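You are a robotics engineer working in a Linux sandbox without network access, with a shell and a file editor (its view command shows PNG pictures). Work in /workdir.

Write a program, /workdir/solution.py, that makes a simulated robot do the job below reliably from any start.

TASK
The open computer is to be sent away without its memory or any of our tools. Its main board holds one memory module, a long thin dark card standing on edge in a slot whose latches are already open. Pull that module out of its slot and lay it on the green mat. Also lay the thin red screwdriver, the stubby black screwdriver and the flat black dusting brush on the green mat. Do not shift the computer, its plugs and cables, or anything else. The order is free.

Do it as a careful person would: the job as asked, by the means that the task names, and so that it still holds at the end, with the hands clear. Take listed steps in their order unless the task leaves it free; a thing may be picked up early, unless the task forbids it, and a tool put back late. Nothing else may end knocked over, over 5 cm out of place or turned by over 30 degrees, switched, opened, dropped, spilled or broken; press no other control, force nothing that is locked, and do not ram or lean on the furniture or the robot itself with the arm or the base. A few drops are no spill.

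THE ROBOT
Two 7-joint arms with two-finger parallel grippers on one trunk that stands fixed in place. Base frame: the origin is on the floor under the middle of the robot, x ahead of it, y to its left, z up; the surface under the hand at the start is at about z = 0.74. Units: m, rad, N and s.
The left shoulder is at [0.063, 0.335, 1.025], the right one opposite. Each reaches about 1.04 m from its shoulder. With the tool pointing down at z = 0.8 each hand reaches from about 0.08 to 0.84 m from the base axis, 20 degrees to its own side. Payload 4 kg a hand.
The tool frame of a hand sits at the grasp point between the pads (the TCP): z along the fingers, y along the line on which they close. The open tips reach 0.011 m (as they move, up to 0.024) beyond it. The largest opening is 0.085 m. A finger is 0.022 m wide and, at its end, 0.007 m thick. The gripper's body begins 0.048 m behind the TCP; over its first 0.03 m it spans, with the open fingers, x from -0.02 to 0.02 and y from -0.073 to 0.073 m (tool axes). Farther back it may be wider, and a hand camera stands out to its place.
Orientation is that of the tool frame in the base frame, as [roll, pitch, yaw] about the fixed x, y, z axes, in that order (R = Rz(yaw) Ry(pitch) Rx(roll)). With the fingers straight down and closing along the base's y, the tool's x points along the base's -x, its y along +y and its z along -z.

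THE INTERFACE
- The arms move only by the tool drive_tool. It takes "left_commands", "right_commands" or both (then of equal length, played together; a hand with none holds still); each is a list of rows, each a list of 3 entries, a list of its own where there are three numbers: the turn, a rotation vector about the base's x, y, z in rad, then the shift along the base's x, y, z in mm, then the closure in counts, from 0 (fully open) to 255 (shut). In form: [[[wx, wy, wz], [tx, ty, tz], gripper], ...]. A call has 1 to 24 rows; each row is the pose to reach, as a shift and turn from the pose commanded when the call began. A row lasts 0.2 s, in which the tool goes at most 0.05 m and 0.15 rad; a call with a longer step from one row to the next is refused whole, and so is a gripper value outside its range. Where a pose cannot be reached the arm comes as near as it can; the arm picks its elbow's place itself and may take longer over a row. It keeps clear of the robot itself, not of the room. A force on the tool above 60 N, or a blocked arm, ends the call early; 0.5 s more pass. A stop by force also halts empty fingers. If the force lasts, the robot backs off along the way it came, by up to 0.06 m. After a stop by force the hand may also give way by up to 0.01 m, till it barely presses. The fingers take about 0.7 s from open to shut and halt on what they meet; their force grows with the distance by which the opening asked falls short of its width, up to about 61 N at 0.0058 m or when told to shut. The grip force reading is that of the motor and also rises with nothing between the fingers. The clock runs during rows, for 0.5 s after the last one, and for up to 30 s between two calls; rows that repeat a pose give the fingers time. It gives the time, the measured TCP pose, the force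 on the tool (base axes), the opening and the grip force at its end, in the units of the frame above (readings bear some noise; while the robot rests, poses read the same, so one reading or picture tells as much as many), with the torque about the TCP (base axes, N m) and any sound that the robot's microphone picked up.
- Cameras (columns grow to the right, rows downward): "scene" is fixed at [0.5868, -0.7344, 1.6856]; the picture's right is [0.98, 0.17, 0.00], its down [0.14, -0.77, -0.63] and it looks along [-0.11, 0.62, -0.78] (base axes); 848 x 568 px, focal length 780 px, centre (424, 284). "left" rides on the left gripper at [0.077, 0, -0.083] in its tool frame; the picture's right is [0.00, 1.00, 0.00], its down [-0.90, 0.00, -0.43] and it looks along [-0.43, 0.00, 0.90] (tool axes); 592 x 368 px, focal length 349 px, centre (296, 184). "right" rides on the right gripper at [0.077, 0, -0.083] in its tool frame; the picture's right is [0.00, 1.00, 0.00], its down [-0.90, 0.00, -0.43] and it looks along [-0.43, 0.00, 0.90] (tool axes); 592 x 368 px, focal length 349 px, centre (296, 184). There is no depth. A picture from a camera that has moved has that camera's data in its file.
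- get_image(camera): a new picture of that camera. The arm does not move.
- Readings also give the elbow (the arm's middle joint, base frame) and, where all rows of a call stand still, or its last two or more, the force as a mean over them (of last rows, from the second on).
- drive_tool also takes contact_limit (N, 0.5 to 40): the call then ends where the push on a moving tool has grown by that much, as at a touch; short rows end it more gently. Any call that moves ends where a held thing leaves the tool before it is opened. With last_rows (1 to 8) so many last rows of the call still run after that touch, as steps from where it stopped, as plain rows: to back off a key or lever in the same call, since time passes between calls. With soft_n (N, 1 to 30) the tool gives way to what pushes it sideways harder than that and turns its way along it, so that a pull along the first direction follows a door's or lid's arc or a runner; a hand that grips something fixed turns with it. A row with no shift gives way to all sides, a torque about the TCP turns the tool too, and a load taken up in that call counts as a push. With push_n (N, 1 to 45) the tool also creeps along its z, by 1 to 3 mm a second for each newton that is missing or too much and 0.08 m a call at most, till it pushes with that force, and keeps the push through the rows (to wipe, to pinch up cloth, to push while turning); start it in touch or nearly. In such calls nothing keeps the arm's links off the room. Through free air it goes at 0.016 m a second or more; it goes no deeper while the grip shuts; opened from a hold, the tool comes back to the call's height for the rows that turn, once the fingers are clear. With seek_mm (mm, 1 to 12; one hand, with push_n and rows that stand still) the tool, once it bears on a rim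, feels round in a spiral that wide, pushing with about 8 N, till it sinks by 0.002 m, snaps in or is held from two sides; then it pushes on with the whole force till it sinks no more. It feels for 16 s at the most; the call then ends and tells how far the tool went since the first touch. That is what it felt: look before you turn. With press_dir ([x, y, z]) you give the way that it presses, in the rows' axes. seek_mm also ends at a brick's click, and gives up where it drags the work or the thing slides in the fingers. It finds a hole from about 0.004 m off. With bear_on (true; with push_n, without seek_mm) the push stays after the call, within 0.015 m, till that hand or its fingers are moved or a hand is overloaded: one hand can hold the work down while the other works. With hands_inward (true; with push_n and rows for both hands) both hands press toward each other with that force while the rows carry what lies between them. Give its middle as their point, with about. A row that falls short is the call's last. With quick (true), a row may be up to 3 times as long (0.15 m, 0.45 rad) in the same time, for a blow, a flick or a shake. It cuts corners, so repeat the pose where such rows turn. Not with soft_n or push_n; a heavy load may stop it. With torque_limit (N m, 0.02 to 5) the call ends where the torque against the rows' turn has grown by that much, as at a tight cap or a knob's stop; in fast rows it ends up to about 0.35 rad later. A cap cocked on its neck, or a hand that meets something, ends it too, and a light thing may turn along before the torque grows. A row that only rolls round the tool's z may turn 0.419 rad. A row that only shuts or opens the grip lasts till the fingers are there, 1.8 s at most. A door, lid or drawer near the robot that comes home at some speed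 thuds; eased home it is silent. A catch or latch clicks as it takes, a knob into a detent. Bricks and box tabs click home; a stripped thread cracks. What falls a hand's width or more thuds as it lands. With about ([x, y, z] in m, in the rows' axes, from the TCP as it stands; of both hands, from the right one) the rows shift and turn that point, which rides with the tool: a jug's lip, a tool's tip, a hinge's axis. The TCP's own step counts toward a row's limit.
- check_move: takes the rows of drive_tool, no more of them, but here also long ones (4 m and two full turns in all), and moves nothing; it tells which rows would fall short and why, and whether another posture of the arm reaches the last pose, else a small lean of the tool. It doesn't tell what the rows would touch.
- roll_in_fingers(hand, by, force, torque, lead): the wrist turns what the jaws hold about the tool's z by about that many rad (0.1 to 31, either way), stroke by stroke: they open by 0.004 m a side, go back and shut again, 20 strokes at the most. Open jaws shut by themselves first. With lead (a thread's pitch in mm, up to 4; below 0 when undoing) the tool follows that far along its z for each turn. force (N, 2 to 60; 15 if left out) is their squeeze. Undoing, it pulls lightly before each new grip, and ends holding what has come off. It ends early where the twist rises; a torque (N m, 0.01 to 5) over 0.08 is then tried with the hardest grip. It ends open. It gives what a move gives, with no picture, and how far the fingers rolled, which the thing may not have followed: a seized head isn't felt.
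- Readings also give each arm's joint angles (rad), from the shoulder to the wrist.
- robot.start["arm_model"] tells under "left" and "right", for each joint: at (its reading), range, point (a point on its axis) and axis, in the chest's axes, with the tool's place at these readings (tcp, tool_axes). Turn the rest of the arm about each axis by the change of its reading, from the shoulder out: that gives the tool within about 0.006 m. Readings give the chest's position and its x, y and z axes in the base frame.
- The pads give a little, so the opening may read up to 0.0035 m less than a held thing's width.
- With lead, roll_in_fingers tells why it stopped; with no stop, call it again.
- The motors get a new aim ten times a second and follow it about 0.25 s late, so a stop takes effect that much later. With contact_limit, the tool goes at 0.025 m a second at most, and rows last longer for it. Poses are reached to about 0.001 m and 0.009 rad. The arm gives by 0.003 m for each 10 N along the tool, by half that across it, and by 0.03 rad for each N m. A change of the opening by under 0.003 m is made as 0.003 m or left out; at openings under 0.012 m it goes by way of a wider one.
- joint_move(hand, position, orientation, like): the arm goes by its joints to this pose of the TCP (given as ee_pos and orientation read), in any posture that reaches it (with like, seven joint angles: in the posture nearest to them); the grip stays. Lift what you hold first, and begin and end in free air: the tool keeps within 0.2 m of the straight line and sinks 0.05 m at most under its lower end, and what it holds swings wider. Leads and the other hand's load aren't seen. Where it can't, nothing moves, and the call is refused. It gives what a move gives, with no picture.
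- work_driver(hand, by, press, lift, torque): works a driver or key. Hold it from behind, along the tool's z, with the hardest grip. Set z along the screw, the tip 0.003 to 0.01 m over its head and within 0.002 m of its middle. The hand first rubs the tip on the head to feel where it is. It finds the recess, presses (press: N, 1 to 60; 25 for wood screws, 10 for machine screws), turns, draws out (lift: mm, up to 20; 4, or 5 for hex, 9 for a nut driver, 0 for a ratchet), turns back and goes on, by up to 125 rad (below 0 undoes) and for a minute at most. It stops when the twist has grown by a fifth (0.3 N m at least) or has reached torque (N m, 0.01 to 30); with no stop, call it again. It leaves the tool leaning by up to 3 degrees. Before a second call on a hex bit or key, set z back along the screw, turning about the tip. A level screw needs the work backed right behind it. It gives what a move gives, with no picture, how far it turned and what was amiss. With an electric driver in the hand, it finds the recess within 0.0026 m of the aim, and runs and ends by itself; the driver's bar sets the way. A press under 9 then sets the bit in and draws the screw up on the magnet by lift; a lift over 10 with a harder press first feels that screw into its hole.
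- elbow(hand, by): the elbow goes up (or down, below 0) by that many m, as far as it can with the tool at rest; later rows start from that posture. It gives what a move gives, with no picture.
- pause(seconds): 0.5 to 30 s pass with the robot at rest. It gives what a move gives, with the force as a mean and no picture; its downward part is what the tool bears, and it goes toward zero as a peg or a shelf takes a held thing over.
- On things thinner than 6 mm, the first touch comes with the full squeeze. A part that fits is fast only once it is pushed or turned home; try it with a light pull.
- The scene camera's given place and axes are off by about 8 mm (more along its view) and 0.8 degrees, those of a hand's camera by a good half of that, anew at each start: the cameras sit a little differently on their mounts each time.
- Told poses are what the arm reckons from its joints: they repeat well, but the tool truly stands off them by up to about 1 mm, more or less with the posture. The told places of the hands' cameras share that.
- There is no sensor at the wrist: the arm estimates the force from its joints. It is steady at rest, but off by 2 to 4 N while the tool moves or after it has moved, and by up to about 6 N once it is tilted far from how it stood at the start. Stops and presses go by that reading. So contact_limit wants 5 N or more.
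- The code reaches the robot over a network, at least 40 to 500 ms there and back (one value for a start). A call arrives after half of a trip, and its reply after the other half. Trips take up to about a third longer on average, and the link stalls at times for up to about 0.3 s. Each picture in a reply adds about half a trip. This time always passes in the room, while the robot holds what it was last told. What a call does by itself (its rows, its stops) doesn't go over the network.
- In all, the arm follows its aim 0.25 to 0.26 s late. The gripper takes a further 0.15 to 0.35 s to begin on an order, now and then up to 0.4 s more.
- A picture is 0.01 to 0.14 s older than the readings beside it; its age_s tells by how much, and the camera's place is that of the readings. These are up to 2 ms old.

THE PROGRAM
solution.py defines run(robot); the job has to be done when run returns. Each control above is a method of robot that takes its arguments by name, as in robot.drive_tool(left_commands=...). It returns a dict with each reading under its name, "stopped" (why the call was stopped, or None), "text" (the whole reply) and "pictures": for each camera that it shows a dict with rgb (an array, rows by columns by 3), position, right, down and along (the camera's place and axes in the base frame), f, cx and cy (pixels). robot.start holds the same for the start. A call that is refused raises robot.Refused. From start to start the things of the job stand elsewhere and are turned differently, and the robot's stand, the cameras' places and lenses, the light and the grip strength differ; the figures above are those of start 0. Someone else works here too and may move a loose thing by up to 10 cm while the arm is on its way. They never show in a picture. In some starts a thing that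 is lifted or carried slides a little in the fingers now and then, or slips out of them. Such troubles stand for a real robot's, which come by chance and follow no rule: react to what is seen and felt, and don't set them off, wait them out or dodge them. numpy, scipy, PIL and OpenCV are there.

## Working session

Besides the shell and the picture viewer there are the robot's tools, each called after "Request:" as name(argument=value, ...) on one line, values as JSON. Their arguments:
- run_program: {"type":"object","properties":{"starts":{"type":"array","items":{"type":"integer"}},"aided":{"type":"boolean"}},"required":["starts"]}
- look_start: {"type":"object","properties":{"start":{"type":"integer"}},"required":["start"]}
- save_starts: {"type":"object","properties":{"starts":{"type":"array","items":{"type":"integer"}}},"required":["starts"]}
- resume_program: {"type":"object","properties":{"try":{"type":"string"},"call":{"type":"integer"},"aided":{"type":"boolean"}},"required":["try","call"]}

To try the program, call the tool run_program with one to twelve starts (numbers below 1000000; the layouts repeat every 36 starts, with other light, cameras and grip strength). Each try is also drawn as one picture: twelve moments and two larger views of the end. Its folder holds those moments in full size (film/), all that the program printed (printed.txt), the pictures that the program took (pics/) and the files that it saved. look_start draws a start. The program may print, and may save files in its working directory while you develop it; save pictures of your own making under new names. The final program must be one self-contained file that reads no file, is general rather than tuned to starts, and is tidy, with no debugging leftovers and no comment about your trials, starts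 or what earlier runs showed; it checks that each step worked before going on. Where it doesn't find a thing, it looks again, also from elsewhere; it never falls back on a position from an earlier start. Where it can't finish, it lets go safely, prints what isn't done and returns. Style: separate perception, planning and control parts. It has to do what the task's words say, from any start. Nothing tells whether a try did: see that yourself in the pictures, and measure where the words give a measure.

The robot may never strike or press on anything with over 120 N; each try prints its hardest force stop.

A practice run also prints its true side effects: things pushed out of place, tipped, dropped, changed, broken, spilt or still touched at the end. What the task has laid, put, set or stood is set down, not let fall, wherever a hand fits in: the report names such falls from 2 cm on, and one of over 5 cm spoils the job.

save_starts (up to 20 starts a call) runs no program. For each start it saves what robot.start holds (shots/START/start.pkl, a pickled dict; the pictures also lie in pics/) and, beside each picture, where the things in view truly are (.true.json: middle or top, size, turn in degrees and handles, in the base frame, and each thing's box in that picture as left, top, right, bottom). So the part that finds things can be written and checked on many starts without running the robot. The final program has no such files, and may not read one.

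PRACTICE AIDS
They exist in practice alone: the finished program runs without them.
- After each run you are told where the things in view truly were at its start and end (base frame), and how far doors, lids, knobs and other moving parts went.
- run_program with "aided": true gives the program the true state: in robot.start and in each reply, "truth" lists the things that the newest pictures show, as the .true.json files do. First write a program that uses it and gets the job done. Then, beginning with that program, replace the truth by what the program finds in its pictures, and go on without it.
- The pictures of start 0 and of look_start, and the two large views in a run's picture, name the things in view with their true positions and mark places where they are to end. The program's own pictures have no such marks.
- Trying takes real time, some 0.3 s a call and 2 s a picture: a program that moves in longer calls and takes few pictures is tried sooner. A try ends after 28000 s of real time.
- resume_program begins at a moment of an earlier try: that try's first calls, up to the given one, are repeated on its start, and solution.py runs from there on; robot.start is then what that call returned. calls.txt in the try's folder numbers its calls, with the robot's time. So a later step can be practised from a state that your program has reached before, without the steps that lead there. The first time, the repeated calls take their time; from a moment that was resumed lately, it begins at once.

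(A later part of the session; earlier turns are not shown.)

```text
laid memory module left [-0.004 -0.004  0.   ] 90

start 4: the program ran to its end; ended at 331 s after 158 calls; force stops 0; side effects: none; picture: runs/005_start4/film.png
truly, at the start (base frame, m): four gigabyte memory module middle [0.461, -0.214, 0.773], turned 0.0 degrees; green antistatic mat top [0.66, 0.22, 0.742], turned 0.0 degrees; small red screwdriver middle [0.395, -0.208, 0.807], turned 0.0 degrees; dusting brush middle [0.624, -0.219, 0.907], turned -65.0 degrees; stubby screwdriver middle [0.391, -0.058, 0.911], turned 171.0 degrees; wrist strap clip middle [0.282, -0.335, 0.86], turned -180.0 degrees; power supply fan middle [0.375, -0.102, 0.822], turned to -0.0 degrees (shut 0.0, open 360.0); power supply rocker switch middle [0.297, -0.074, 0.806], turned to -11.0 degrees (shut -11.0, open 11.0); yellow disk power wires middle [0.507, -0.308, 0.821]; wrapped sata cable middle [0.504, -0.324, 0.816]; cooler fan middle [0.395, -0.225, 0.794], turned to -0.0 degrees (shut 0.0, open 360.0); red disk power wires middle [0.51, -0.308, 0.816]; data plug at the disk middle [0.521, -0.359, 0.826], turned -176.0 degrees; lower rear twist pin of the cooler middle [0.358, -0.262, 0.785], turned to 0.0 degrees (shut 0.0, open 90.0); fan lead middle [0.436, -0.208, 0.793]; grey and black power wires middle [0.494, -0.206, 0.807]
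truly, at the end (base frame, m): four gigabyte memory module middle [0.727, 0.192, 0.744], turned -178.0 degrees; green antistatic mat top [0.66, 0.22, 0.742], turned 0.0 degrees; small red screwdriver middle [0.576, 0.317, 0.747], turned 75.0 degrees; dusting brush middle [0.616, 0.196, 0.746], turned -90.0 degrees; stubby screwdriver middle [0.695, 0.291, 0.758], turned -149.0 degrees; wrist strap clip middle [0.282, -0.335, 0.86], turned -179.0 degrees; coiled wrist strap cord middle [0.334, -0.431, 0.756]; buckle and stud of the wrist strap middle [0.428, -0.446, 0.751], turned 0.0 degrees; data plug at the disk middle [0.521, -0.359, 0.826], turned -176.0 degrees; antistatic wrist band middle [0.465, -0.446, 0.751], its own corners [[0.435, -0.449, 0.741], [0.435, -0.443, 0.741], [0.435, -0.443, 0.761], [0.435, -0.449, 0.761]], 20% lying open; wrapped sata cable middle [0.504, -0.324, 0.816]; yellow disk power wires middle [0.507, -0.308, 0.821]; old coin cell middle [0.4, -0.336, 0.759], turned 0.0 degrees; red disk power wires middle [0.51, -0.308, 0.816]; lower rear twist pin of the cooler middle [0.358, -0.262, 0.785], turned to 0.0 degrees (shut 0.0, open 90.0)
truly, parts that move: power supply fan turns from 0 (shut) to 360 (open) degrees: -0 at the start, -0 to -0 on the way, -0 at the end; power supply rocker switch turns from -11 (shut) to 11 (open) degrees: -11 at the start, -11 to -11 on the way, -11 at the end; cooler fan turns from 0 (shut) to 360 (open) degrees: -0 at the start, -3.6 to 2.5 on the way, -0.3 at the end; lower rear twist pin of the cooler turns from 0 (shut) to 90 (open) degrees: 0 at the start, 0 to 0 on the way, 0 at the end; lower front twist pin of the cooler turns from 0 (shut) to 90 (open) degrees: 0 at the start, 0 to 0 on the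 way, 0 at the end; computer power button slides from 0 (shut) to 2 (open) mm: -0 at the start, -0 to -0 on the way, -0 at the end; upper front twist pin of the cooler turns from 0 (shut) to 90 (open) degrees: -0 at the start, -0 to -0 on the way, -0 at the end; upper rear twist pin of the cooler turns from 0 (shut) to 90 (open) degrees: 0 at the start, 0 to 0 on the way, 0 at the end
left [-0.4 -3.1 -3.  -6.7 -5.1 -8. ]
right [ 1.   2.   1.4  2.1 -4.3  1.7]
laid dusting brush right [0. 0. 0.] 0
laid stubby black screwdriver left [-0.001 -0.001 -0.001] 0
laid thin red screwdriver left [-0.     0.001 -0.001] 0
laid memory module left [-0.001  0.004  0.   ] 90

start 5: the program ran to its end; ended at 343 s after 159 calls; force stops 0; side effects: none; picture: runs/005_start5/film.png
truly, at the start (base frame, m): four gigabyte memory module middle [0.511, -0.213, 0.773], turned 0.0 degrees; green antistatic mat top [0.71, 0.22, 0.742], turned 0.0 degrees; small red screwdriver middle [0.445, -0.208, 0.807], turned 0.0 degrees; dusting brush middle [0.668, -0.307, 0.907], turned 76.0 degrees; stubby screwdriver middle [0.413, -0.07, 0.912], turned -39.0 degrees; wrist strap clip middle [0.332, -0.335, 0.86], turned -180.0 degrees; power supply rocker switch middle [0.347, -0.074, 0.806], turned to -11.0 degrees (shut -11.0, open 11.0); power supply fan middle [0.425, -0.102, 0.822], turned to -0.0 degrees (shut 0.0, open 360.0); cooler fan middle [0.445, -0.225, 0.794], turned to -0.0 degrees (shut 0.0, open 360.0); lower rear twist pin of the cooler middle [0.408, -0.262, 0.785], turned to 0.0 degrees (shut 0.0, open 90.0); upper rear twist pin of the cooler middle [0.408, -0.188, 0.785], turned to 0.0 degrees (shut 0.0, open 90.0); fan lead middle [0.486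, -0.208, 0.793]; yellow disk power wires middle [0.557, -0.308, 0.821]; yellow and orange power wires middle [0.545, -0.192, 0.81]; yellow and red power wires middle [0.544, -0.199, 0.808]; grey and black power wires middle [0.544, -0.206, 0.807]
truly, at the end (base frame, m): four gigabyte memory module middle [0.698, 0.185, 0.744], turned 60.0 degrees; green antistatic mat top [0.71, 0.22, 0.742], turned 0.0 degrees; small red screwdriver middle [0.761, 0.252, 0.747], turned 45.0 degrees; dusting brush middle [0.592, 0.253, 0.746], turned -105.0 degrees; stubby screwdriver middle [0.686, 0.308, 0.758], turned 14.0 degrees; wrist strap clip middle [0.332, -0.335, 0.86], turned -179.0 degrees; coiled wrist strap cord middle [0.384, -0.431, 0.756]; buckle and stud of the wrist strap middle [0.478, -0.446, 0.751], turned 0.0 degrees; antistatic wrist band middle [0.515, -0.446, 0.751], its own corners [[0.485, -0.449, 0.741], [0.485, -0.443, 0.741], [0.485, -0.443, 0.761], [0.485, -0.449, 0.761]], 20% lying open; wrapped sata cable middle [0.554, -0.324, 0.816]; yellow disk power wires middle [0.557, -0.308, 0.821]; lower rear twist pin of the cooler middle [0.408, -0.262, 0.785], turned to 0.0 degrees (shut 0.0, open 90.0)
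truly, parts that move: power supply rocker switch turns from -11 (shut) to 11 (open) degrees: -11 at the start, -11 to -11 on the way, -11 at the end; power supply fan turns from 0 (shut) to 360 (open) degrees: -0 at the start, -0 to -0 on the way, 0 at the end; cooler fan turns from 0 (shut) to 360 (open) degrees: -0 at the start, -6 to -0 on the way, -4.7 at the end; lower rear twist pin of the cooler turns from 0 (shut) to 90 (open) degrees: 0 at the start, 0 to 0 on the way, 0 at the end; upper rear twist pin of the cooler turns from 0 (shut) to 90 (open) degrees: 0 at the start, 0 to 0 on the way, 0 at the end; upper latch of the inner memory slot turns from 0 (shut) to 28 (open) degrees: 28 at the start, 28 to 28 on the way, 28 at the end; upper latch of the outer memory slot turns from 0 (shut) to 28 (open) degrees: 28 at the start, 28 to 28 on the way, 28 at the end; lower front twist pin of the cooler turns from 0 (shut) to 90 (open) degrees: 0 at the start, 0 to 0 on the way, 0 at the end
left [-0.  -5.9  1.5 -5.8  3.2 -0.4]
right [ 2.2 -4.3  4.2 -3.3  1.8 -8.3]
laid dusting brush right [-0.     0.001  0.   ] 0
laid stubby black screwdriver left [-0.002  0.    -0.001] 0
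laid thin red screwdriver left [ 0.001  0.    -0.001] 0
laid memory module left [0.002 0.005 0.   ] 90

start 6: the program ran to its end; ended at 362 s after 160 calls; force stops 0; side effects: none; picture: runs/005_start6/film.png
truly, at the start (base frame, m): four gigabyte memory module middle [0.511, -0.214, 0.773], turned 0.0 degrees; green antistatic mat top [0.71, 0.22, 0.742], turned 0.0 degrees; small red screwdriver middle [0.445, -0.208, 0.807], turned 0.0 degrees; dusting brush middle [0.678, -0.336, 0.907], turned -113.0 degrees; stubby screwdriver middle [0.43, -0.07, 0.911], turned 0.0 degrees; yellow disk power wires middle [0.557, -0.308, 0.821]; data plug at the disk middle [0.571, -0.359, 0.826], turned -176.0 degrees; wrapped sata cable middle [0.554, -0.324, 0.816]; red disk power wires middle [0.56, -0.308, 0.816]; cooler fan middle [0.445, -0.225, 0.794], turned to -0.0 degrees (shut 0.0, open 360.0); lower rear twist pin of the cooler middle [0.408, -0.262, 0.785], turned to 0.0 degrees (shut 0.0, open 90.0); lower front twist pin of the cooler middle [0.482, -0.262, 0.785], turned to 0.0 degrees (shut 0.0, open 90.0); disk power plug middle [0.57, -0.358, 0.803], turned 179.0 degrees; power supply fan middle [0.425, -0.102, 0.822], turned to -0.0 degrees (shut 0.0, open 360.0); red and black power wires middle [0.545, -0.226, 0.803]; red and black power wires middle [0.545, -0.22, 0.804]
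truly, at the end (base frame, m): four gigabyte memory module middle [0.795, 0.206, 0.744], turned -13.0 degrees; green antistatic mat top [0.71, 0.22, 0.742], turned 0.0 degrees; small red screwdriver middle [0.736, 0.297, 0.747], turned 60.0 degrees; dusting brush middle [0.687, 0.18, 0.746], turned -120.0 degrees; stubby screwdriver middle [0.631, 0.293, 0.758], turned 44.0 degrees; wrist strap clip middle [0.332, -0.335, 0.86], turned -179.0 degrees; coiled wrist strap cord middle [0.384, -0.431, 0.756]; buckle and stud of the wrist strap middle [0.478, -0.446, 0.751], turned 0.0 degrees; antistatic wrist band middle [0.515, -0.446, 0.751], its own corners [[0.485, -0.449, 0.741], [0.485, -0.443, 0.741], [0.485, -0.443, 0.761], [0.485, -0.449, 0.761]], 20% lying open; wrapped sata cable middle [0.554, -0.324, 0.816]; yellow disk power wires middle [0.557, -0.308, 0.821]; lower rear twist pin of the cooler middle [0.408, -0.262, 0.785], turned to 0.0 degrees (shut 0.0, open 90.0)
truly, parts that move: cooler fan turns from 0 (shut) to 360 (open) degrees: -0 at the start, -0 to 3.1 on the way, 3.1 at the end; lower rear twist pin of the cooler turns from 0 (shut) to 90 (open) degrees: 0 at the start, 0 to 0 on the way, 0 at the end; lower front twist pin of the cooler turns from 0 (shut) to 90 (open) degrees: 0 at the start, 0 to 0 on the way, 0 at the end; power supply fan turns from 0 (shut) to 360 (open) degrees: -0 at the start, -0 to -0 on the way, -0 at the end; upper latch of the inner memory slot turns from 0 (shut) to 28 (open) degrees: 28 at the start, 28 to 28 on the way, 28 at the end; upper latch of the outer memory slot turns from 0 (shut) to 28 (open) degrees: 28 at the start, 28 to 28 on the way, 28 at the end; upper rear twist pin of the cooler turns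 from 0 (shut) to 90 (open) degrees: 0 at the start, 0 to 0 on the way, 0 at the end; upper front twist pin of the cooler turns from 0 (shut) to 90 (open) degrees: -0 at the start, -0 to -0 on the way, -0 at the end
left [  0.8 -10.   -2.1   2.3  -3.5   2. ]
right [ 2.2  1.3  2.4 -1.7 -5.1  2.1]
laid dusting brush right [-0.001  0.     0.   ] 0
laid stubby black screwdriver left [-0.002  0.001 -0.001] 0
stop pull fell short
laid thin red screwdriver left [ 0.    -0.003 -0.001] 60
laid memory module left [-0.005  0.002  0.   ] 90

start 7: the program ran to its end; ended at 354 s after 158 calls; force stops 0; side effects: none; picture: runs/005_start7/film.png
truly, at the start (base frame, m): four gigabyte memory module middle [0.461, -0.214, 0.773], turned 0.0 degrees; green antistatic mat top [0.66, 0.22, 0.742], turned 0.0 degrees; small red screwdriver middle [0.395, -0.208, 0.807], turned 0.0 degrees; dusting brush middle [0.637, -0.153, 0.907], turned -116.0 degrees; stubby screwdriver middle [0.382, -0.086, 0.911], turned 39.0 degrees; power supply fan middle [0.375, -0.102, 0.822], turned to -0.0 degrees (shut 0.0, open 360.0); yellow and orange power wires middle [0.495, -0.192, 0.81]; yellow and red power wires middle [0.494, -0.199, 0.808]; grey and black power wires middle [0.494, -0.206, 0.807]; yellow and black power wires middle [0.495, -0.195, 0.808]; black and brown power wires middle [0.494, -0.202, 0.806]; red power wires middle [0.494, -0.213, 0.806]; yellow disk power wires middle [0.507, -0.308, 0.821]; cooler fan middle [0.395, -0.225, 0.794], turned to -0.0 degrees (shut 0.0, open 360.0); purple and black power wires middle [0.494, -0.209, 0.805]; red and black power wires middle [0.495, -0.22, 0.804]
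truly, at the end (base frame, m): four gigabyte memory module middle [0.77, 0.223, 0.744], turned 34.0 degrees; green antistatic mat top [0.66, 0.22, 0.742], turned 0.0 degrees; small red screwdriver middle [0.664, 0.3, 0.747], turned 60.0 degrees; dusting brush middle [0.625, 0.196, 0.746], turned -105.0 degrees; stubby screwdriver middle [0.552, 0.276, 0.758], turned 90.0 degrees; wrist strap clip middle [0.282, -0.335, 0.86], turned -179.0 degrees; coiled wrist strap cord middle [0.334, -0.431, 0.756]; buckle and stud of the wrist strap middle [0.428, -0.446, 0.751], turned 0.0 degrees; antistatic wrist band middle [0.465, -0.446, 0.751], its own corners [[0.435, -0.449, 0.741], [0.435, -0.443, 0.741], [0.435, -0.443, 0.761], [0.435, -0.449, 0.761]], 20% lying open; wrapped sata cable middle [0.504, -0.324, 0.816]; yellow disk power wires middle [0.507, -0.308, 0.821]; old coin cell middle [0.4, -0.336, 0.759], turned 0.0 degrees; red disk power wires middle [0.51, -0.308, 0.816]; lower rear twist pin of the cooler middle [0.358, -0.262, 0.785], turned to 0.0 degrees (shut 0.0, open 90.0)
truly, parts that move: power supply fan turns from 0 (shut) to 360 (open) degrees: -0 at the start, -0 to -0 on the way, -0 at the end; cooler fan turns from 0 (shut) to 360 (open) degrees: -0 at the start, -0.8 to -0 on the way, -0.8 at the end; lower rear twist pin of the cooler turns from 0 (shut) to 90 (open) degrees: 0 at the start, 0 to 0 on the way, 0 at the end; upper latch of the inner memory slot turns from 0 (shut) to 28 (open) degrees: 28 at the start, 28 to 28 on the way, 28 at the end; upper latch of the outer memory slot turns from 0 (shut) to 28 (open) degrees: 28 at the start, 28 to 28 on the way, 28 at the end; lower front twist pin of the cooler turns from 0 (shut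) to 90 (open) degrees: 0 at the start, 0 to 0 on the way, 0 at the end; computer power button slides from 0 (shut) to 2 (open) mm: -0 at the start, -0 to -0 on the way, -0 at the end; upper front twist pin of the cooler turns from 0 (shut) to 90 (open) degrees: -0 at the start, -0 to -0 on the way, -0 at the end
left [ 2.7 -1.5  2.7 -6.6  9.4 -5.1]
right [-1.9  2.6  2.5 -4.3  7.4  3.8]
laid dusting brush right [0.001 0.    0.   ] 0
laid stubby black screwdriver left [ 0.     0.    -0.001] 0
laid thin red screwdriver left [ 0.     0.    -0.001] 0
laid memory module left [0.002 0.003 0.   ] 90

start 8: the program ran to its end; ended at 378 s after 175 calls; force stops 0; side effects: none; picture: runs/005_start8/film.png
truly, at the start (base frame, m): four gigabyte memory module middle [0.511, -0.214, 0.773], turned 0.0 degrees; green antistatic mat top [0.71, 0.22, 0.742], turned 0.0 degrees; small red screwdriver middle [0.445, -0.208, 0.807], turned 0.0 degrees; dusting brush middle [0.674, -0.248, 0.907], turned 83.0 degrees; stubby screwdriver middle [0.43, -0.07, 0.911], turned 0.0 degrees; wrist strap clip middle [0.332, -0.335, 0.86], turned -180.0 degrees; cooler fan middle [0.445, -0.225, 0.794], turned to -0.0 degrees (shut 0.0, open 360.0); lower rear twist pin of the cooler middle [0.408, -0.262, 0.785], turned to 0.0 degrees (shut 0.0, open 90.0); power supply fan middle [0.425, -0.102, 0.822], turned to -0.0 degrees (shut 0.0, open 360.0); upper rear twist pin of the cooler middle [0.408, -0.188, 0.785], turned to 0.0 degrees (shut 0.0, open 90.0); yellow disk power wires middle [0.557, -0.308, 0.821]; fan lead middle [0.486, -0.208, 0.793]; lower front twist pin of the cooler middle [0.482, -0.262, 0.785], turned to 0.0 degrees (shut 0.0, open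 90.0); wrapped sata cable middle [0.554, -0.324, 0.816]; processor cooler middle [0.445, -0.225, 0.78], turned 0.0 degrees; red disk power wires middle [0.56, -0.308, 0.816]
truly, at the end (base frame, m): four gigabyte memory module middle [0.812, 0.227, 0.744], turned 44.0 degrees; green antistatic mat top [0.71, 0.22, 0.742], turned 0.0 degrees; small red screwdriver middle [0.717, 0.298, 0.747], turned 61.0 degrees; dusting brush middle [0.713, 0.172, 0.746], turned -150.0 degrees; stubby screwdriver middle [0.614, 0.294, 0.758], turned 45.0 degrees; wrist strap clip middle [0.332, -0.335, 0.86], turned -179.0 degrees; coiled wrist strap cord middle [0.384, -0.431, 0.756]; buckle and stud of the wrist strap middle [0.478, -0.446, 0.751], turned 0.0 degrees; data plug at the disk middle [0.571, -0.359, 0.826], turned -176.0 degrees; antistatic wrist band middle [0.515, -0.446, 0.751], its own corners [[0.485, -0.449, 0.741], [0.485, -0.443, 0.741], [0.485, -0.443, 0.761], [0.485, -0.449, 0.761]], 20% lying open; old coin cell middle [0.45, -0.336, 0.759], turned 0.0 degrees; wrapped sata cable middle [0.554, -0.324, 0.816]; disk power plug middle [0.57, -0.358, 0.803], turned 179.0 degrees; yellow disk power wires middle [0.557, -0.308, 0.821]; lower rear twist pin of the cooler middle [0.408, -0.262, 0.785], turned to 0.0 degrees (shut 0.0, open 90.0)
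truly, parts that move: cooler fan turns from 0 (shut) to 360 (open) degrees: -0 at the start, -0 to 2.7 on the way, 0 at the end; lower rear twist pin of the cooler turns from 0 (shut) to 90 (open) degrees: 0 at the start, 0 to 0 on the way, 0 at the end; power supply fan turns from 0 (shut) to 360 (open) degrees: -0 at the start, -0 to -0 on the way, 0 at the end; upper rear twist pin of the cooler turns from 0 (shut) to 90 (open) degrees: 0 at the start, 0 to 0 on the way, 0 at the end; lower front twist pin of the cooler turns from 0 (shut) to 90 (open) degrees: 0 at the start, 0 to 0 on the way, 0 at the end; power supply rocker switch turns from -11 (shut) to 11 (open) degrees: -11 at the start, -11 to -11 on the way, -11 at the end; upper latch of the inner memory slot turns from 0 (shut) to 28 (open) degrees: 28 at the start, 28 to 28 on the way, 28 at the end; upper latch of the outer memory slot turns from 0 (shut) to 28 (open) degrees: 28 at the start, 28 to 28 on the way, 28 at the end
left [-2.8 -0.9 -1.1 -3.  -6.5 -4.1]
right [ 2.7 -3.   1.3  6.1  5.3  2.3]
laid dusting brush right [ 0.001 -0.     0.   ] 0
stubby black screwdriver MOVED [ 0.43  -0.07   0.911] [ 0.407 -0.091  0.912]
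laid stubby black screwdriver left [-0.002  0.002 -0.001] 0
stop pull fell short
laid thin red screwdriver left [-0.003 -0.002 -0.001] 0
laid memory module left [-0.004 -0.001  0.   ] 90

start 9: the program ran to its end; ended at 325 s after 159 calls; force stops 0; side effects: none; picture: runs/005_start9/film.png
truly, at the start (base frame, m): four gigabyte memory module middle [0.411, -0.214, 0.773], turned 0.0 degrees; green antistatic mat top [0.61, 0.22, 0.742], turned 0.0 degrees; small red screwdriver middle [0.345, -0.208, 0.807], turned 0.0 degrees; dusting brush middle [0.571, -0.238, 0.907], turned -92.0 degrees; stubby screwdriver middle [0.33, -0.07, 0.911], turned 0.0 degrees; yellow disk power wires middle [0.457, -0.308, 0.821]; red disk power wires middle [0.46, -0.308, 0.816]; yellow and orange power wires middle [0.445, -0.192, 0.81]; yellow and red power wires middle [0.444, -0.199, 0.808]; wrapped sata cable middle [0.454, -0.324, 0.816]; grey and black power wires middle [0.444, -0.206, 0.807]; yellow and black power wires middle [0.445, -0.195, 0.808]; red power wires middle [0.444, -0.213, 0.806]; black and brown power wires middle [0.444, -0.202, 0.806]; red and black power wires middle [0.445, -0.22, 0.804]; purple and black power wires middle [0.444, -0.209, 0.805]
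truly, at the end (base frame, m): four gigabyte memory module middle [0.642, 0.216, 0.744], turned 99.0 degrees; green antistatic mat top [0.61, 0.22, 0.742], turned 0.0 degrees; small red screwdriver middle [0.656, 0.301, 0.747], turned 60.0 degrees; dusting brush middle [0.544, 0.188, 0.746], turned -45.0 degrees; stubby screwdriver middle [0.551, 0.292, 0.758], turned 46.0 degrees; wrist strap clip middle [0.232, -0.335, 0.86], turned -179.0 degrees; coiled wrist strap cord middle [0.284, -0.431, 0.756]; buckle and stud of the wrist strap middle [0.378, -0.446, 0.751], turned 0.0 degrees; antistatic wrist band middle [0.415, -0.446, 0.751], its own corners [[0.385, -0.449, 0.741], [0.385, -0.443, 0.741], [0.385, -0.443, 0.761], [0.385, -0.449, 0.761]], 20% lying open; wrapped sata cable middle [0.454, -0.324, 0.816]; yellow disk power wires middle [0.457, -0.308, 0.821]; red disk power wires middle [0.46, -0.308, 0.816]; old coin cell middle [0.35, -0.336, 0.759], turned 0.0 degrees; fitted hard disk middle [0.55, -0.349, 0.818], turned 179.0 degrees; lower rear twist pin of the cooler middle [0.308, -0.262, 0.785], turned to 0.0 degrees (shut 0.0, open 90.0); lower latch of the inner memory slot middle [0.401, -0.291, 0.768], turned to 28.0 degrees (shut 0.0, open 28.0)
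truly, parts that move: lower rear twist pin of the cooler turns from 0 (shut) to 90 (open) degrees: 0 at the start, 0 to 0 on the way, 0 at the end; lower latch of the inner memory slot turns from 0 (shut) to 28 (open) degrees: 28 at the start, 28 to 28 on the way, 28 at the end; lower front twist pin of the cooler turns from 0 (shut) to 90 (open) degrees: 0 at the start, 0 to 0 on the way, 0 at the end; power supply fan turns from 0 (shut) to 360 (open) degrees: -0 at the start, -0 to -0 on the way, -0 at the end; power supply rocker switch turns from -11 (shut) to 11 (open) degrees: -11 at the start, -11 to -11 on the way, -11 at the end; cooler fan turns from 0 (shut) to 360 (open) degrees: -0 at the start, -0 to 6.1 on the way, 6.1 at the end; lower latch of the outer memory slot turns from 0 (shut) to 28 (open) degrees: 28 at the start, 28 to 28 on the way, 28 at the end; upper latch of the outer memory slot turns from 0 (shut) to 28 (open) degrees: 28 at the start, 28 to 28 on the way, 28 at the end
left [-6.6  2.5 -6.3 -1.1 -3.1  4.3]
right [-3.3 -2.8 -0.3 -1.6  1.5 -1.3]
laid dusting brush right [0. 0. 0.] 0
laid stubby black screwdriver left [-0.001 -0.    -0.001] 0
laid thin red screwdriver left [ 0.     0.001 -0.001] 0
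laid memory module left [0.002 0.004 0.   ] 90

start 10: the program ran to its end; ended at 334 s after 159 calls; force stops 0; side effects: none; picture: runs/005_start10/film.png
truly, at the start (base frame, m): four gigabyte memory module middle [0.411, -0.214, 0.773], turned 0.0 degrees; green antistatic mat top [0.61, 0.22, 0.742], turned 0.0 degrees; small red screwdriver middle [0.345, -0.208, 0.807], turned 0.0 degrees; dusting brush middle [0.59, -0.204, 0.907], turned -95.0 degrees; stubby screwdriver middle [0.331, -0.058, 0.911], turned -165.0 degrees; yellow disk power wires middle [0.457, -0.308, 0.821]; yellow and orange power wires middle [0.445, -0.192, 0.81]; yellow and red power wires middle [0.444, -0.199, 0.808]; red disk power wires middle [0.46, -0.308, 0.816]; grey and black power wires middle [0.444, -0.206, 0.807]; red power wires middle [0.444, -0.213, 0.806]; yellow and black power wires middle [0.445, -0.195, 0.808]; red and black power wires middle [0.445, -0.22, 0.804]; black and brown power wires middle [0.444, -0.202, 0.806]; wrapped sata cable middle [0.454, -0.324, 0.816]; purple and black power wires middle [0.444, -0.209, 0.805]
truly, at the end (base frame, m): four gigabyte memory module middle [0.693, 0.204, 0.744], turned 29.0 degrees; green antistatic mat top [0.61, 0.22, 0.742], turned 0.0 degrees; small red screwdriver middle [0.688, 0.301, 0.747], turned 60.0 degrees; dusting brush middle [0.544, 0.196, 0.746], turned -60.0 degrees; stubby screwdriver middle [0.592, 0.275, 0.758], turned -119.0 degrees; wrist strap clip middle [0.232, -0.335, 0.86], turned -179.0 degrees; coiled wrist strap cord middle [0.284, -0.431, 0.756]; buckle and stud of the wrist strap middle [0.378, -0.446, 0.751], turned 0.0 degrees; antistatic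 wrist band middle [0.415, -0.446, 0.751], its own corners [[0.385, -0.449, 0.741], [0.385, -0.443, 0.741], [0.385, -0.443, 0.761], [0.385, -0.449, 0.761]], 20% lying open; wrapped sata cable middle [0.454, -0.324, 0.816]; yellow disk power wires middle [0.457, -0.308, 0.821]; red disk power wires middle [0.46, -0.308, 0.816]; old coin cell middle [0.35, -0.336, 0.759], turned 0.0 degrees; fitted hard disk middle [0.55, -0.349, 0.818], turned 179.0 degrees; lower rear twist pin of the cooler middle [0.308, -0.262, 0.785], turned to 0.0 degrees (shut 0.0, open 90.0); lower latch of the inner memory slot middle [0.401, -0.291, 0.768], turned to 28.0 degrees (shut 0.0, open 28.0)
truly, parts that move: lower rear twist pin of the cooler turns from 0 (shut) to 90 (open) degrees: 0 at the start, 0 to 0 on the way, 0 at the end; lower latch of the inner memory slot turns from 0 (shut) to 28 (open) degrees: 28 at the start, 28 to 28 on the way, 28 at the end; lower front twist pin of the cooler turns from 0 (shut) to 90 (open) degrees: 0 at the start, 0 to 0 on the way, 0 at the end; power supply fan turns from 0 (shut) to 360 (open) degrees: -0 at the start, -0 to -0 on the way, 0 at the end; cooler fan turns from 0 (shut) to 360 (open) degrees: -0 at the start, -2.7 to 1.5 on the way, -2.7 at the end; computer power button slides from 0 (shut) to 2 (open) mm: -0 at the start, -0 to -0 on the way, -0 at the end; upper front twist pin of the cooler turns from 0 (shut) to 90 (open) degrees: -0 at the start, -0 to -0 on the way, -0 at the end; lower latch of the outer memory slot turns from 0 (shut) to 28 (open) degrees: 28 at the start, 28 to 28 on the way, 28 at the end
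left [ -5.2  -2.9  11.2 -11.2   1.6  -0.2]
right [ 3.6 -3.6  2.3 -1.1 -7.4 -2.9]
laid dusting brush right [0. 0. 0.] 0
stop pull fell short
laid stubby black screwdriver left [-0.    -0.001 -0.001] 0
laid thin red screwdriver left [-0.     0.001 -0.001] 0
laid memory module left [-0.003  0.     0.   ] 90

start 11: the program ran to its end; ended at 333 s after 157 calls; force stops 0; side effects: none; picture: runs/005_start11/film.png
truly, at the start (base frame, m): four gigabyte memory module middle [0.461, -0.214, 0.773], turned 0.0 degrees; green antistatic mat top [0.66, 0.22, 0.742], turned 0.0 degrees; small red screwdriver middle [0.395, -0.208, 0.807], turned 0.0 degrees; dusting brush middle [0.635, -0.161, 0.907], turned -114.0 degrees; stubby screwdriver middle [0.356, -0.054, 0.911], turned 166.0 degrees; wrist strap clip middle [0.282, -0.335, 0.86], turned -180.0 degrees; yellow disk power wires middle [0.507, -0.308, 0.821]; data plug at the disk middle [0.521, -0.359, 0.826], turned -176.0 degrees; wrapped sata cable middle [0.504, -0.324, 0.816]; red disk power wires middle [0.51, -0.308, 0.816]; disk power plug middle [0.52, -0.358, 0.803], turned 179.0 degrees; red and black power wires middle [0.495, -0.226, 0.803]; red and black power wires middle [0.495, -0.22, 0.804]; orange power wires middle [0.495, -0.229, 0.801]; red power wires middle [0.494, -0.213, 0.806]; orange and blue power wires middle [0.495, -0.222, 0.802]
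truly, at the end (base frame, m): four gigabyte memory module middle [0.744, 0.207, 0.744], turned 64.0 degrees; green antistatic mat top [0.66, 0.22, 0.742], turned 0.0 degrees; small red screwdriver middle [0.735, 0.295, 0.747], turned 64.0 degrees; dusting brush middle [0.624, 0.196, 0.746], turned -105.0 degrees; stubby screwdriver middle [0.568, 0.29, 0.758], turned -149.0 degrees; wrist strap clip middle [0.282, -0.335, 0.86], turned -179.0 degrees; coiled wrist strap cord middle [0.334, -0.431, 0.756]; buckle and stud of the wrist strap middle [0.428, -0.446, 0.751], turned 0.0 degrees; antistatic wrist band middle [0.465, -0.446, 0.751], its own corners [[0.435, -0.449, 0.741], [0.435, -0.443, 0.741], [0.435, -0.443, 0.761], [0.435, -0.449, 0.761]], 20% lying open; wrapped sata cable middle [0.504, -0.324, 0.816]; yellow disk power wires middle [0.507, -0.308, 0.821]; old coin cell middle [0.4, -0.336, 0.759], turned 0.0 degrees; red disk power wires middle [0.51, -0.308, 0.816]; lower rear twist pin of the cooler middle [0.358, -0.262, 0.785], turned to 0.0 degrees (shut 0.0, open 90.0)
truly, parts that move: lower rear twist pin of the cooler turns from 0 (shut) to 90 (open) degrees: 0 at the start, 0 to 0 on the way, 0 at the end; power supply fan turns from 0 (shut) to 360 (open) degrees: -0 at the start, -0 to -0 on the way, -0 at the end; power supply rocker switch turns from -11 (shut) to 11 (open) degrees: -11 at the start, -11 to -11 on the way, -11 at the end; cooler fan turns from 0 (shut) to 360 (open) degrees: -0 at the start, -4.5 to -0 on the way, -2.7 at the end; lower front twist pin of the cooler turns from 0 (shut) to 90 (open) degrees: 0 at the start, 0 to 0 on the way, 0 at the end; upper rear twist pin of the cooler turns from 0 (shut) to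 90 (open) degrees: 0 at the start, 0 to 0 on the way, 0 at the end; upper front twist pin of the cooler turns from 0 (shut) to 90 (open) degrees: -0 at the start, -0 to -0 on the way, -0 at the end; upper latch of the outer memory slot turns from 0 (shut) to 28 (open) degrees: 28 at the start, 28 to 28 on the way, 28 at the end
left [-1.8 -3.9 -6.7 -4.7  3.9  4.4]
right [ 0.1 -0.5  1.1 -3.9  6.2 -2.5]
laid dusting brush right [0. 0. 0.] 0
laid stubby black screwdriver left [-0.    -0.002 -0.001] 0
laid thin red screwdriver left [-0.003 -0.003 -0.001] 0
laid memory module left [0.    0.003 0.   ] 90

start 12: the program ran to its end; ended at 467 s after 181 calls; force stops 0; side effects: none; picture: runs/005_start12/film.png
truly, at the start (base frame, m): four gigabyte memory module middle [0.461, -0.164, 0.773], turned 0.0 degrees; green antistatic mat top [0.66, 0.27, 0.742], turned 0.0 degrees; small red screwdriver middle [0.395, -0.158, 0.807], turned 0.0 degrees; dusting brush middle [0.616, -0.056, 0.907], turned 95.0 degrees; stubby screwdriver middle [0.407, -0.017, 0.911], turned 5.0 degrees; yellow disk power wires middle [0.507, -0.258, 0.821]; wrapped sata cable middle [0.504, -0.274, 0.816]; red disk power wires middle [0.51, -0.258, 0.816]; data plug at the disk middle [0.521, -0.309, 0.826], turned -176.0 degrees; cooler fan middle [0.395, -0.175, 0.794], turned to -0.0 degrees (shut 0.0, open 360.0); red power wires middle [0.494, -0.163, 0.806]; grey and black power wires middle [0.494, -0.156, 0.807]; red and black power wires middle [0.495, -0.17, 0.804]; yellow and red power wires middle [0.494, -0.149, 0.808]; red and black power wires middle [0.495, -0.176, 0.803]; yellow and orange power wires middle [0.495, -0.142, 0.81]
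truly, at the end (base frame, m): four gigabyte memory module middle [0.741, 0.242, 0.744], turned 38.0 degrees; green antistatic mat top [0.66, 0.27, 0.742], turned 0.0 degrees; small red screwdriver middle [0.75, 0.308, 0.747], turned 45.0 degrees; dusting brush middle [0.592, 0.308, 0.746], turned 135.0 degrees; stubby screwdriver middle [0.67, 0.341, 0.758], turned 45.0 degrees; coiled wrist strap cord middle [0.334, -0.381, 0.756]; buckle and stud of the wrist strap middle [0.428, -0.396, 0.751], turned 0.0 degrees; antistatic wrist band middle [0.465, -0.396, 0.751], its own corners [[0.435, -0.399, 0.741], [0.435, -0.393, 0.741], [0.435, -0.393, 0.761], [0.435, -0.399, 0.761]], 20% lying open; wrapped sata cable middle [0.504, -0.274, 0.816]
truly, parts that move: cooler fan turns from 0 (shut) to 360 (open) degrees: -0 at the start, -1.2 to 0.1 on the way, 0.1 at the end; computer power button slides from 0 (shut) to 2 (open) mm: -0 at the start, -0 to -0 on the way, -0 at the end; power supply fan turns from 0 (shut) to 360 (open) degrees: -0 at the start, -0 to -0 on the way, 0 at the end; upper latch of the inner memory slot turns from 0 (shut) to 28 (open) degrees: 28 at the start, 28 to 28 on the way, 28 at the end; upper latch of the outer memory slot turns from 0 (shut) to 28 (open) degrees: 28 at the start, 28 to 28 on the way, 28 at the end; upper rear twist pin of the cooler turns from 0 (shut) to 90 (open) degrees: 0 at the start, 0 to 0 on the way, 0 at the end; lower rear twist pin of the cooler turns from 0 (shut) to 90 (open) degrees: 0 at the start, 0 to 0 on the way, 0 at the end; lower front twist pin of the cooler turns from 0 (shut) to 90 (open) degrees: 0 at the start, 0 to 0 on the way, 0 at the end
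left [  0.7  -0.5  -8.3 -11.6   2.9   2. ]
right [ -0.3   3.5   4.9 -12.8   7.1 -12.9]
LOST dusting brush pull hand moved [ 0.    -0.     0.028] now [0.618, -0.12, 0.907] 95.0 0 [0.903, 0.911] by [ 0.002 -0.064  0.   ]
laid dusting brush left [-0.  0.  0.] 0
laid stubby black screwdriver left [-0.002  0.001 -0.001] 0
laid thin red screwdriver left [-0.002  0.    -0.001] 0
laid memory module left [-0.003 -0.002  0.   ] 90
```

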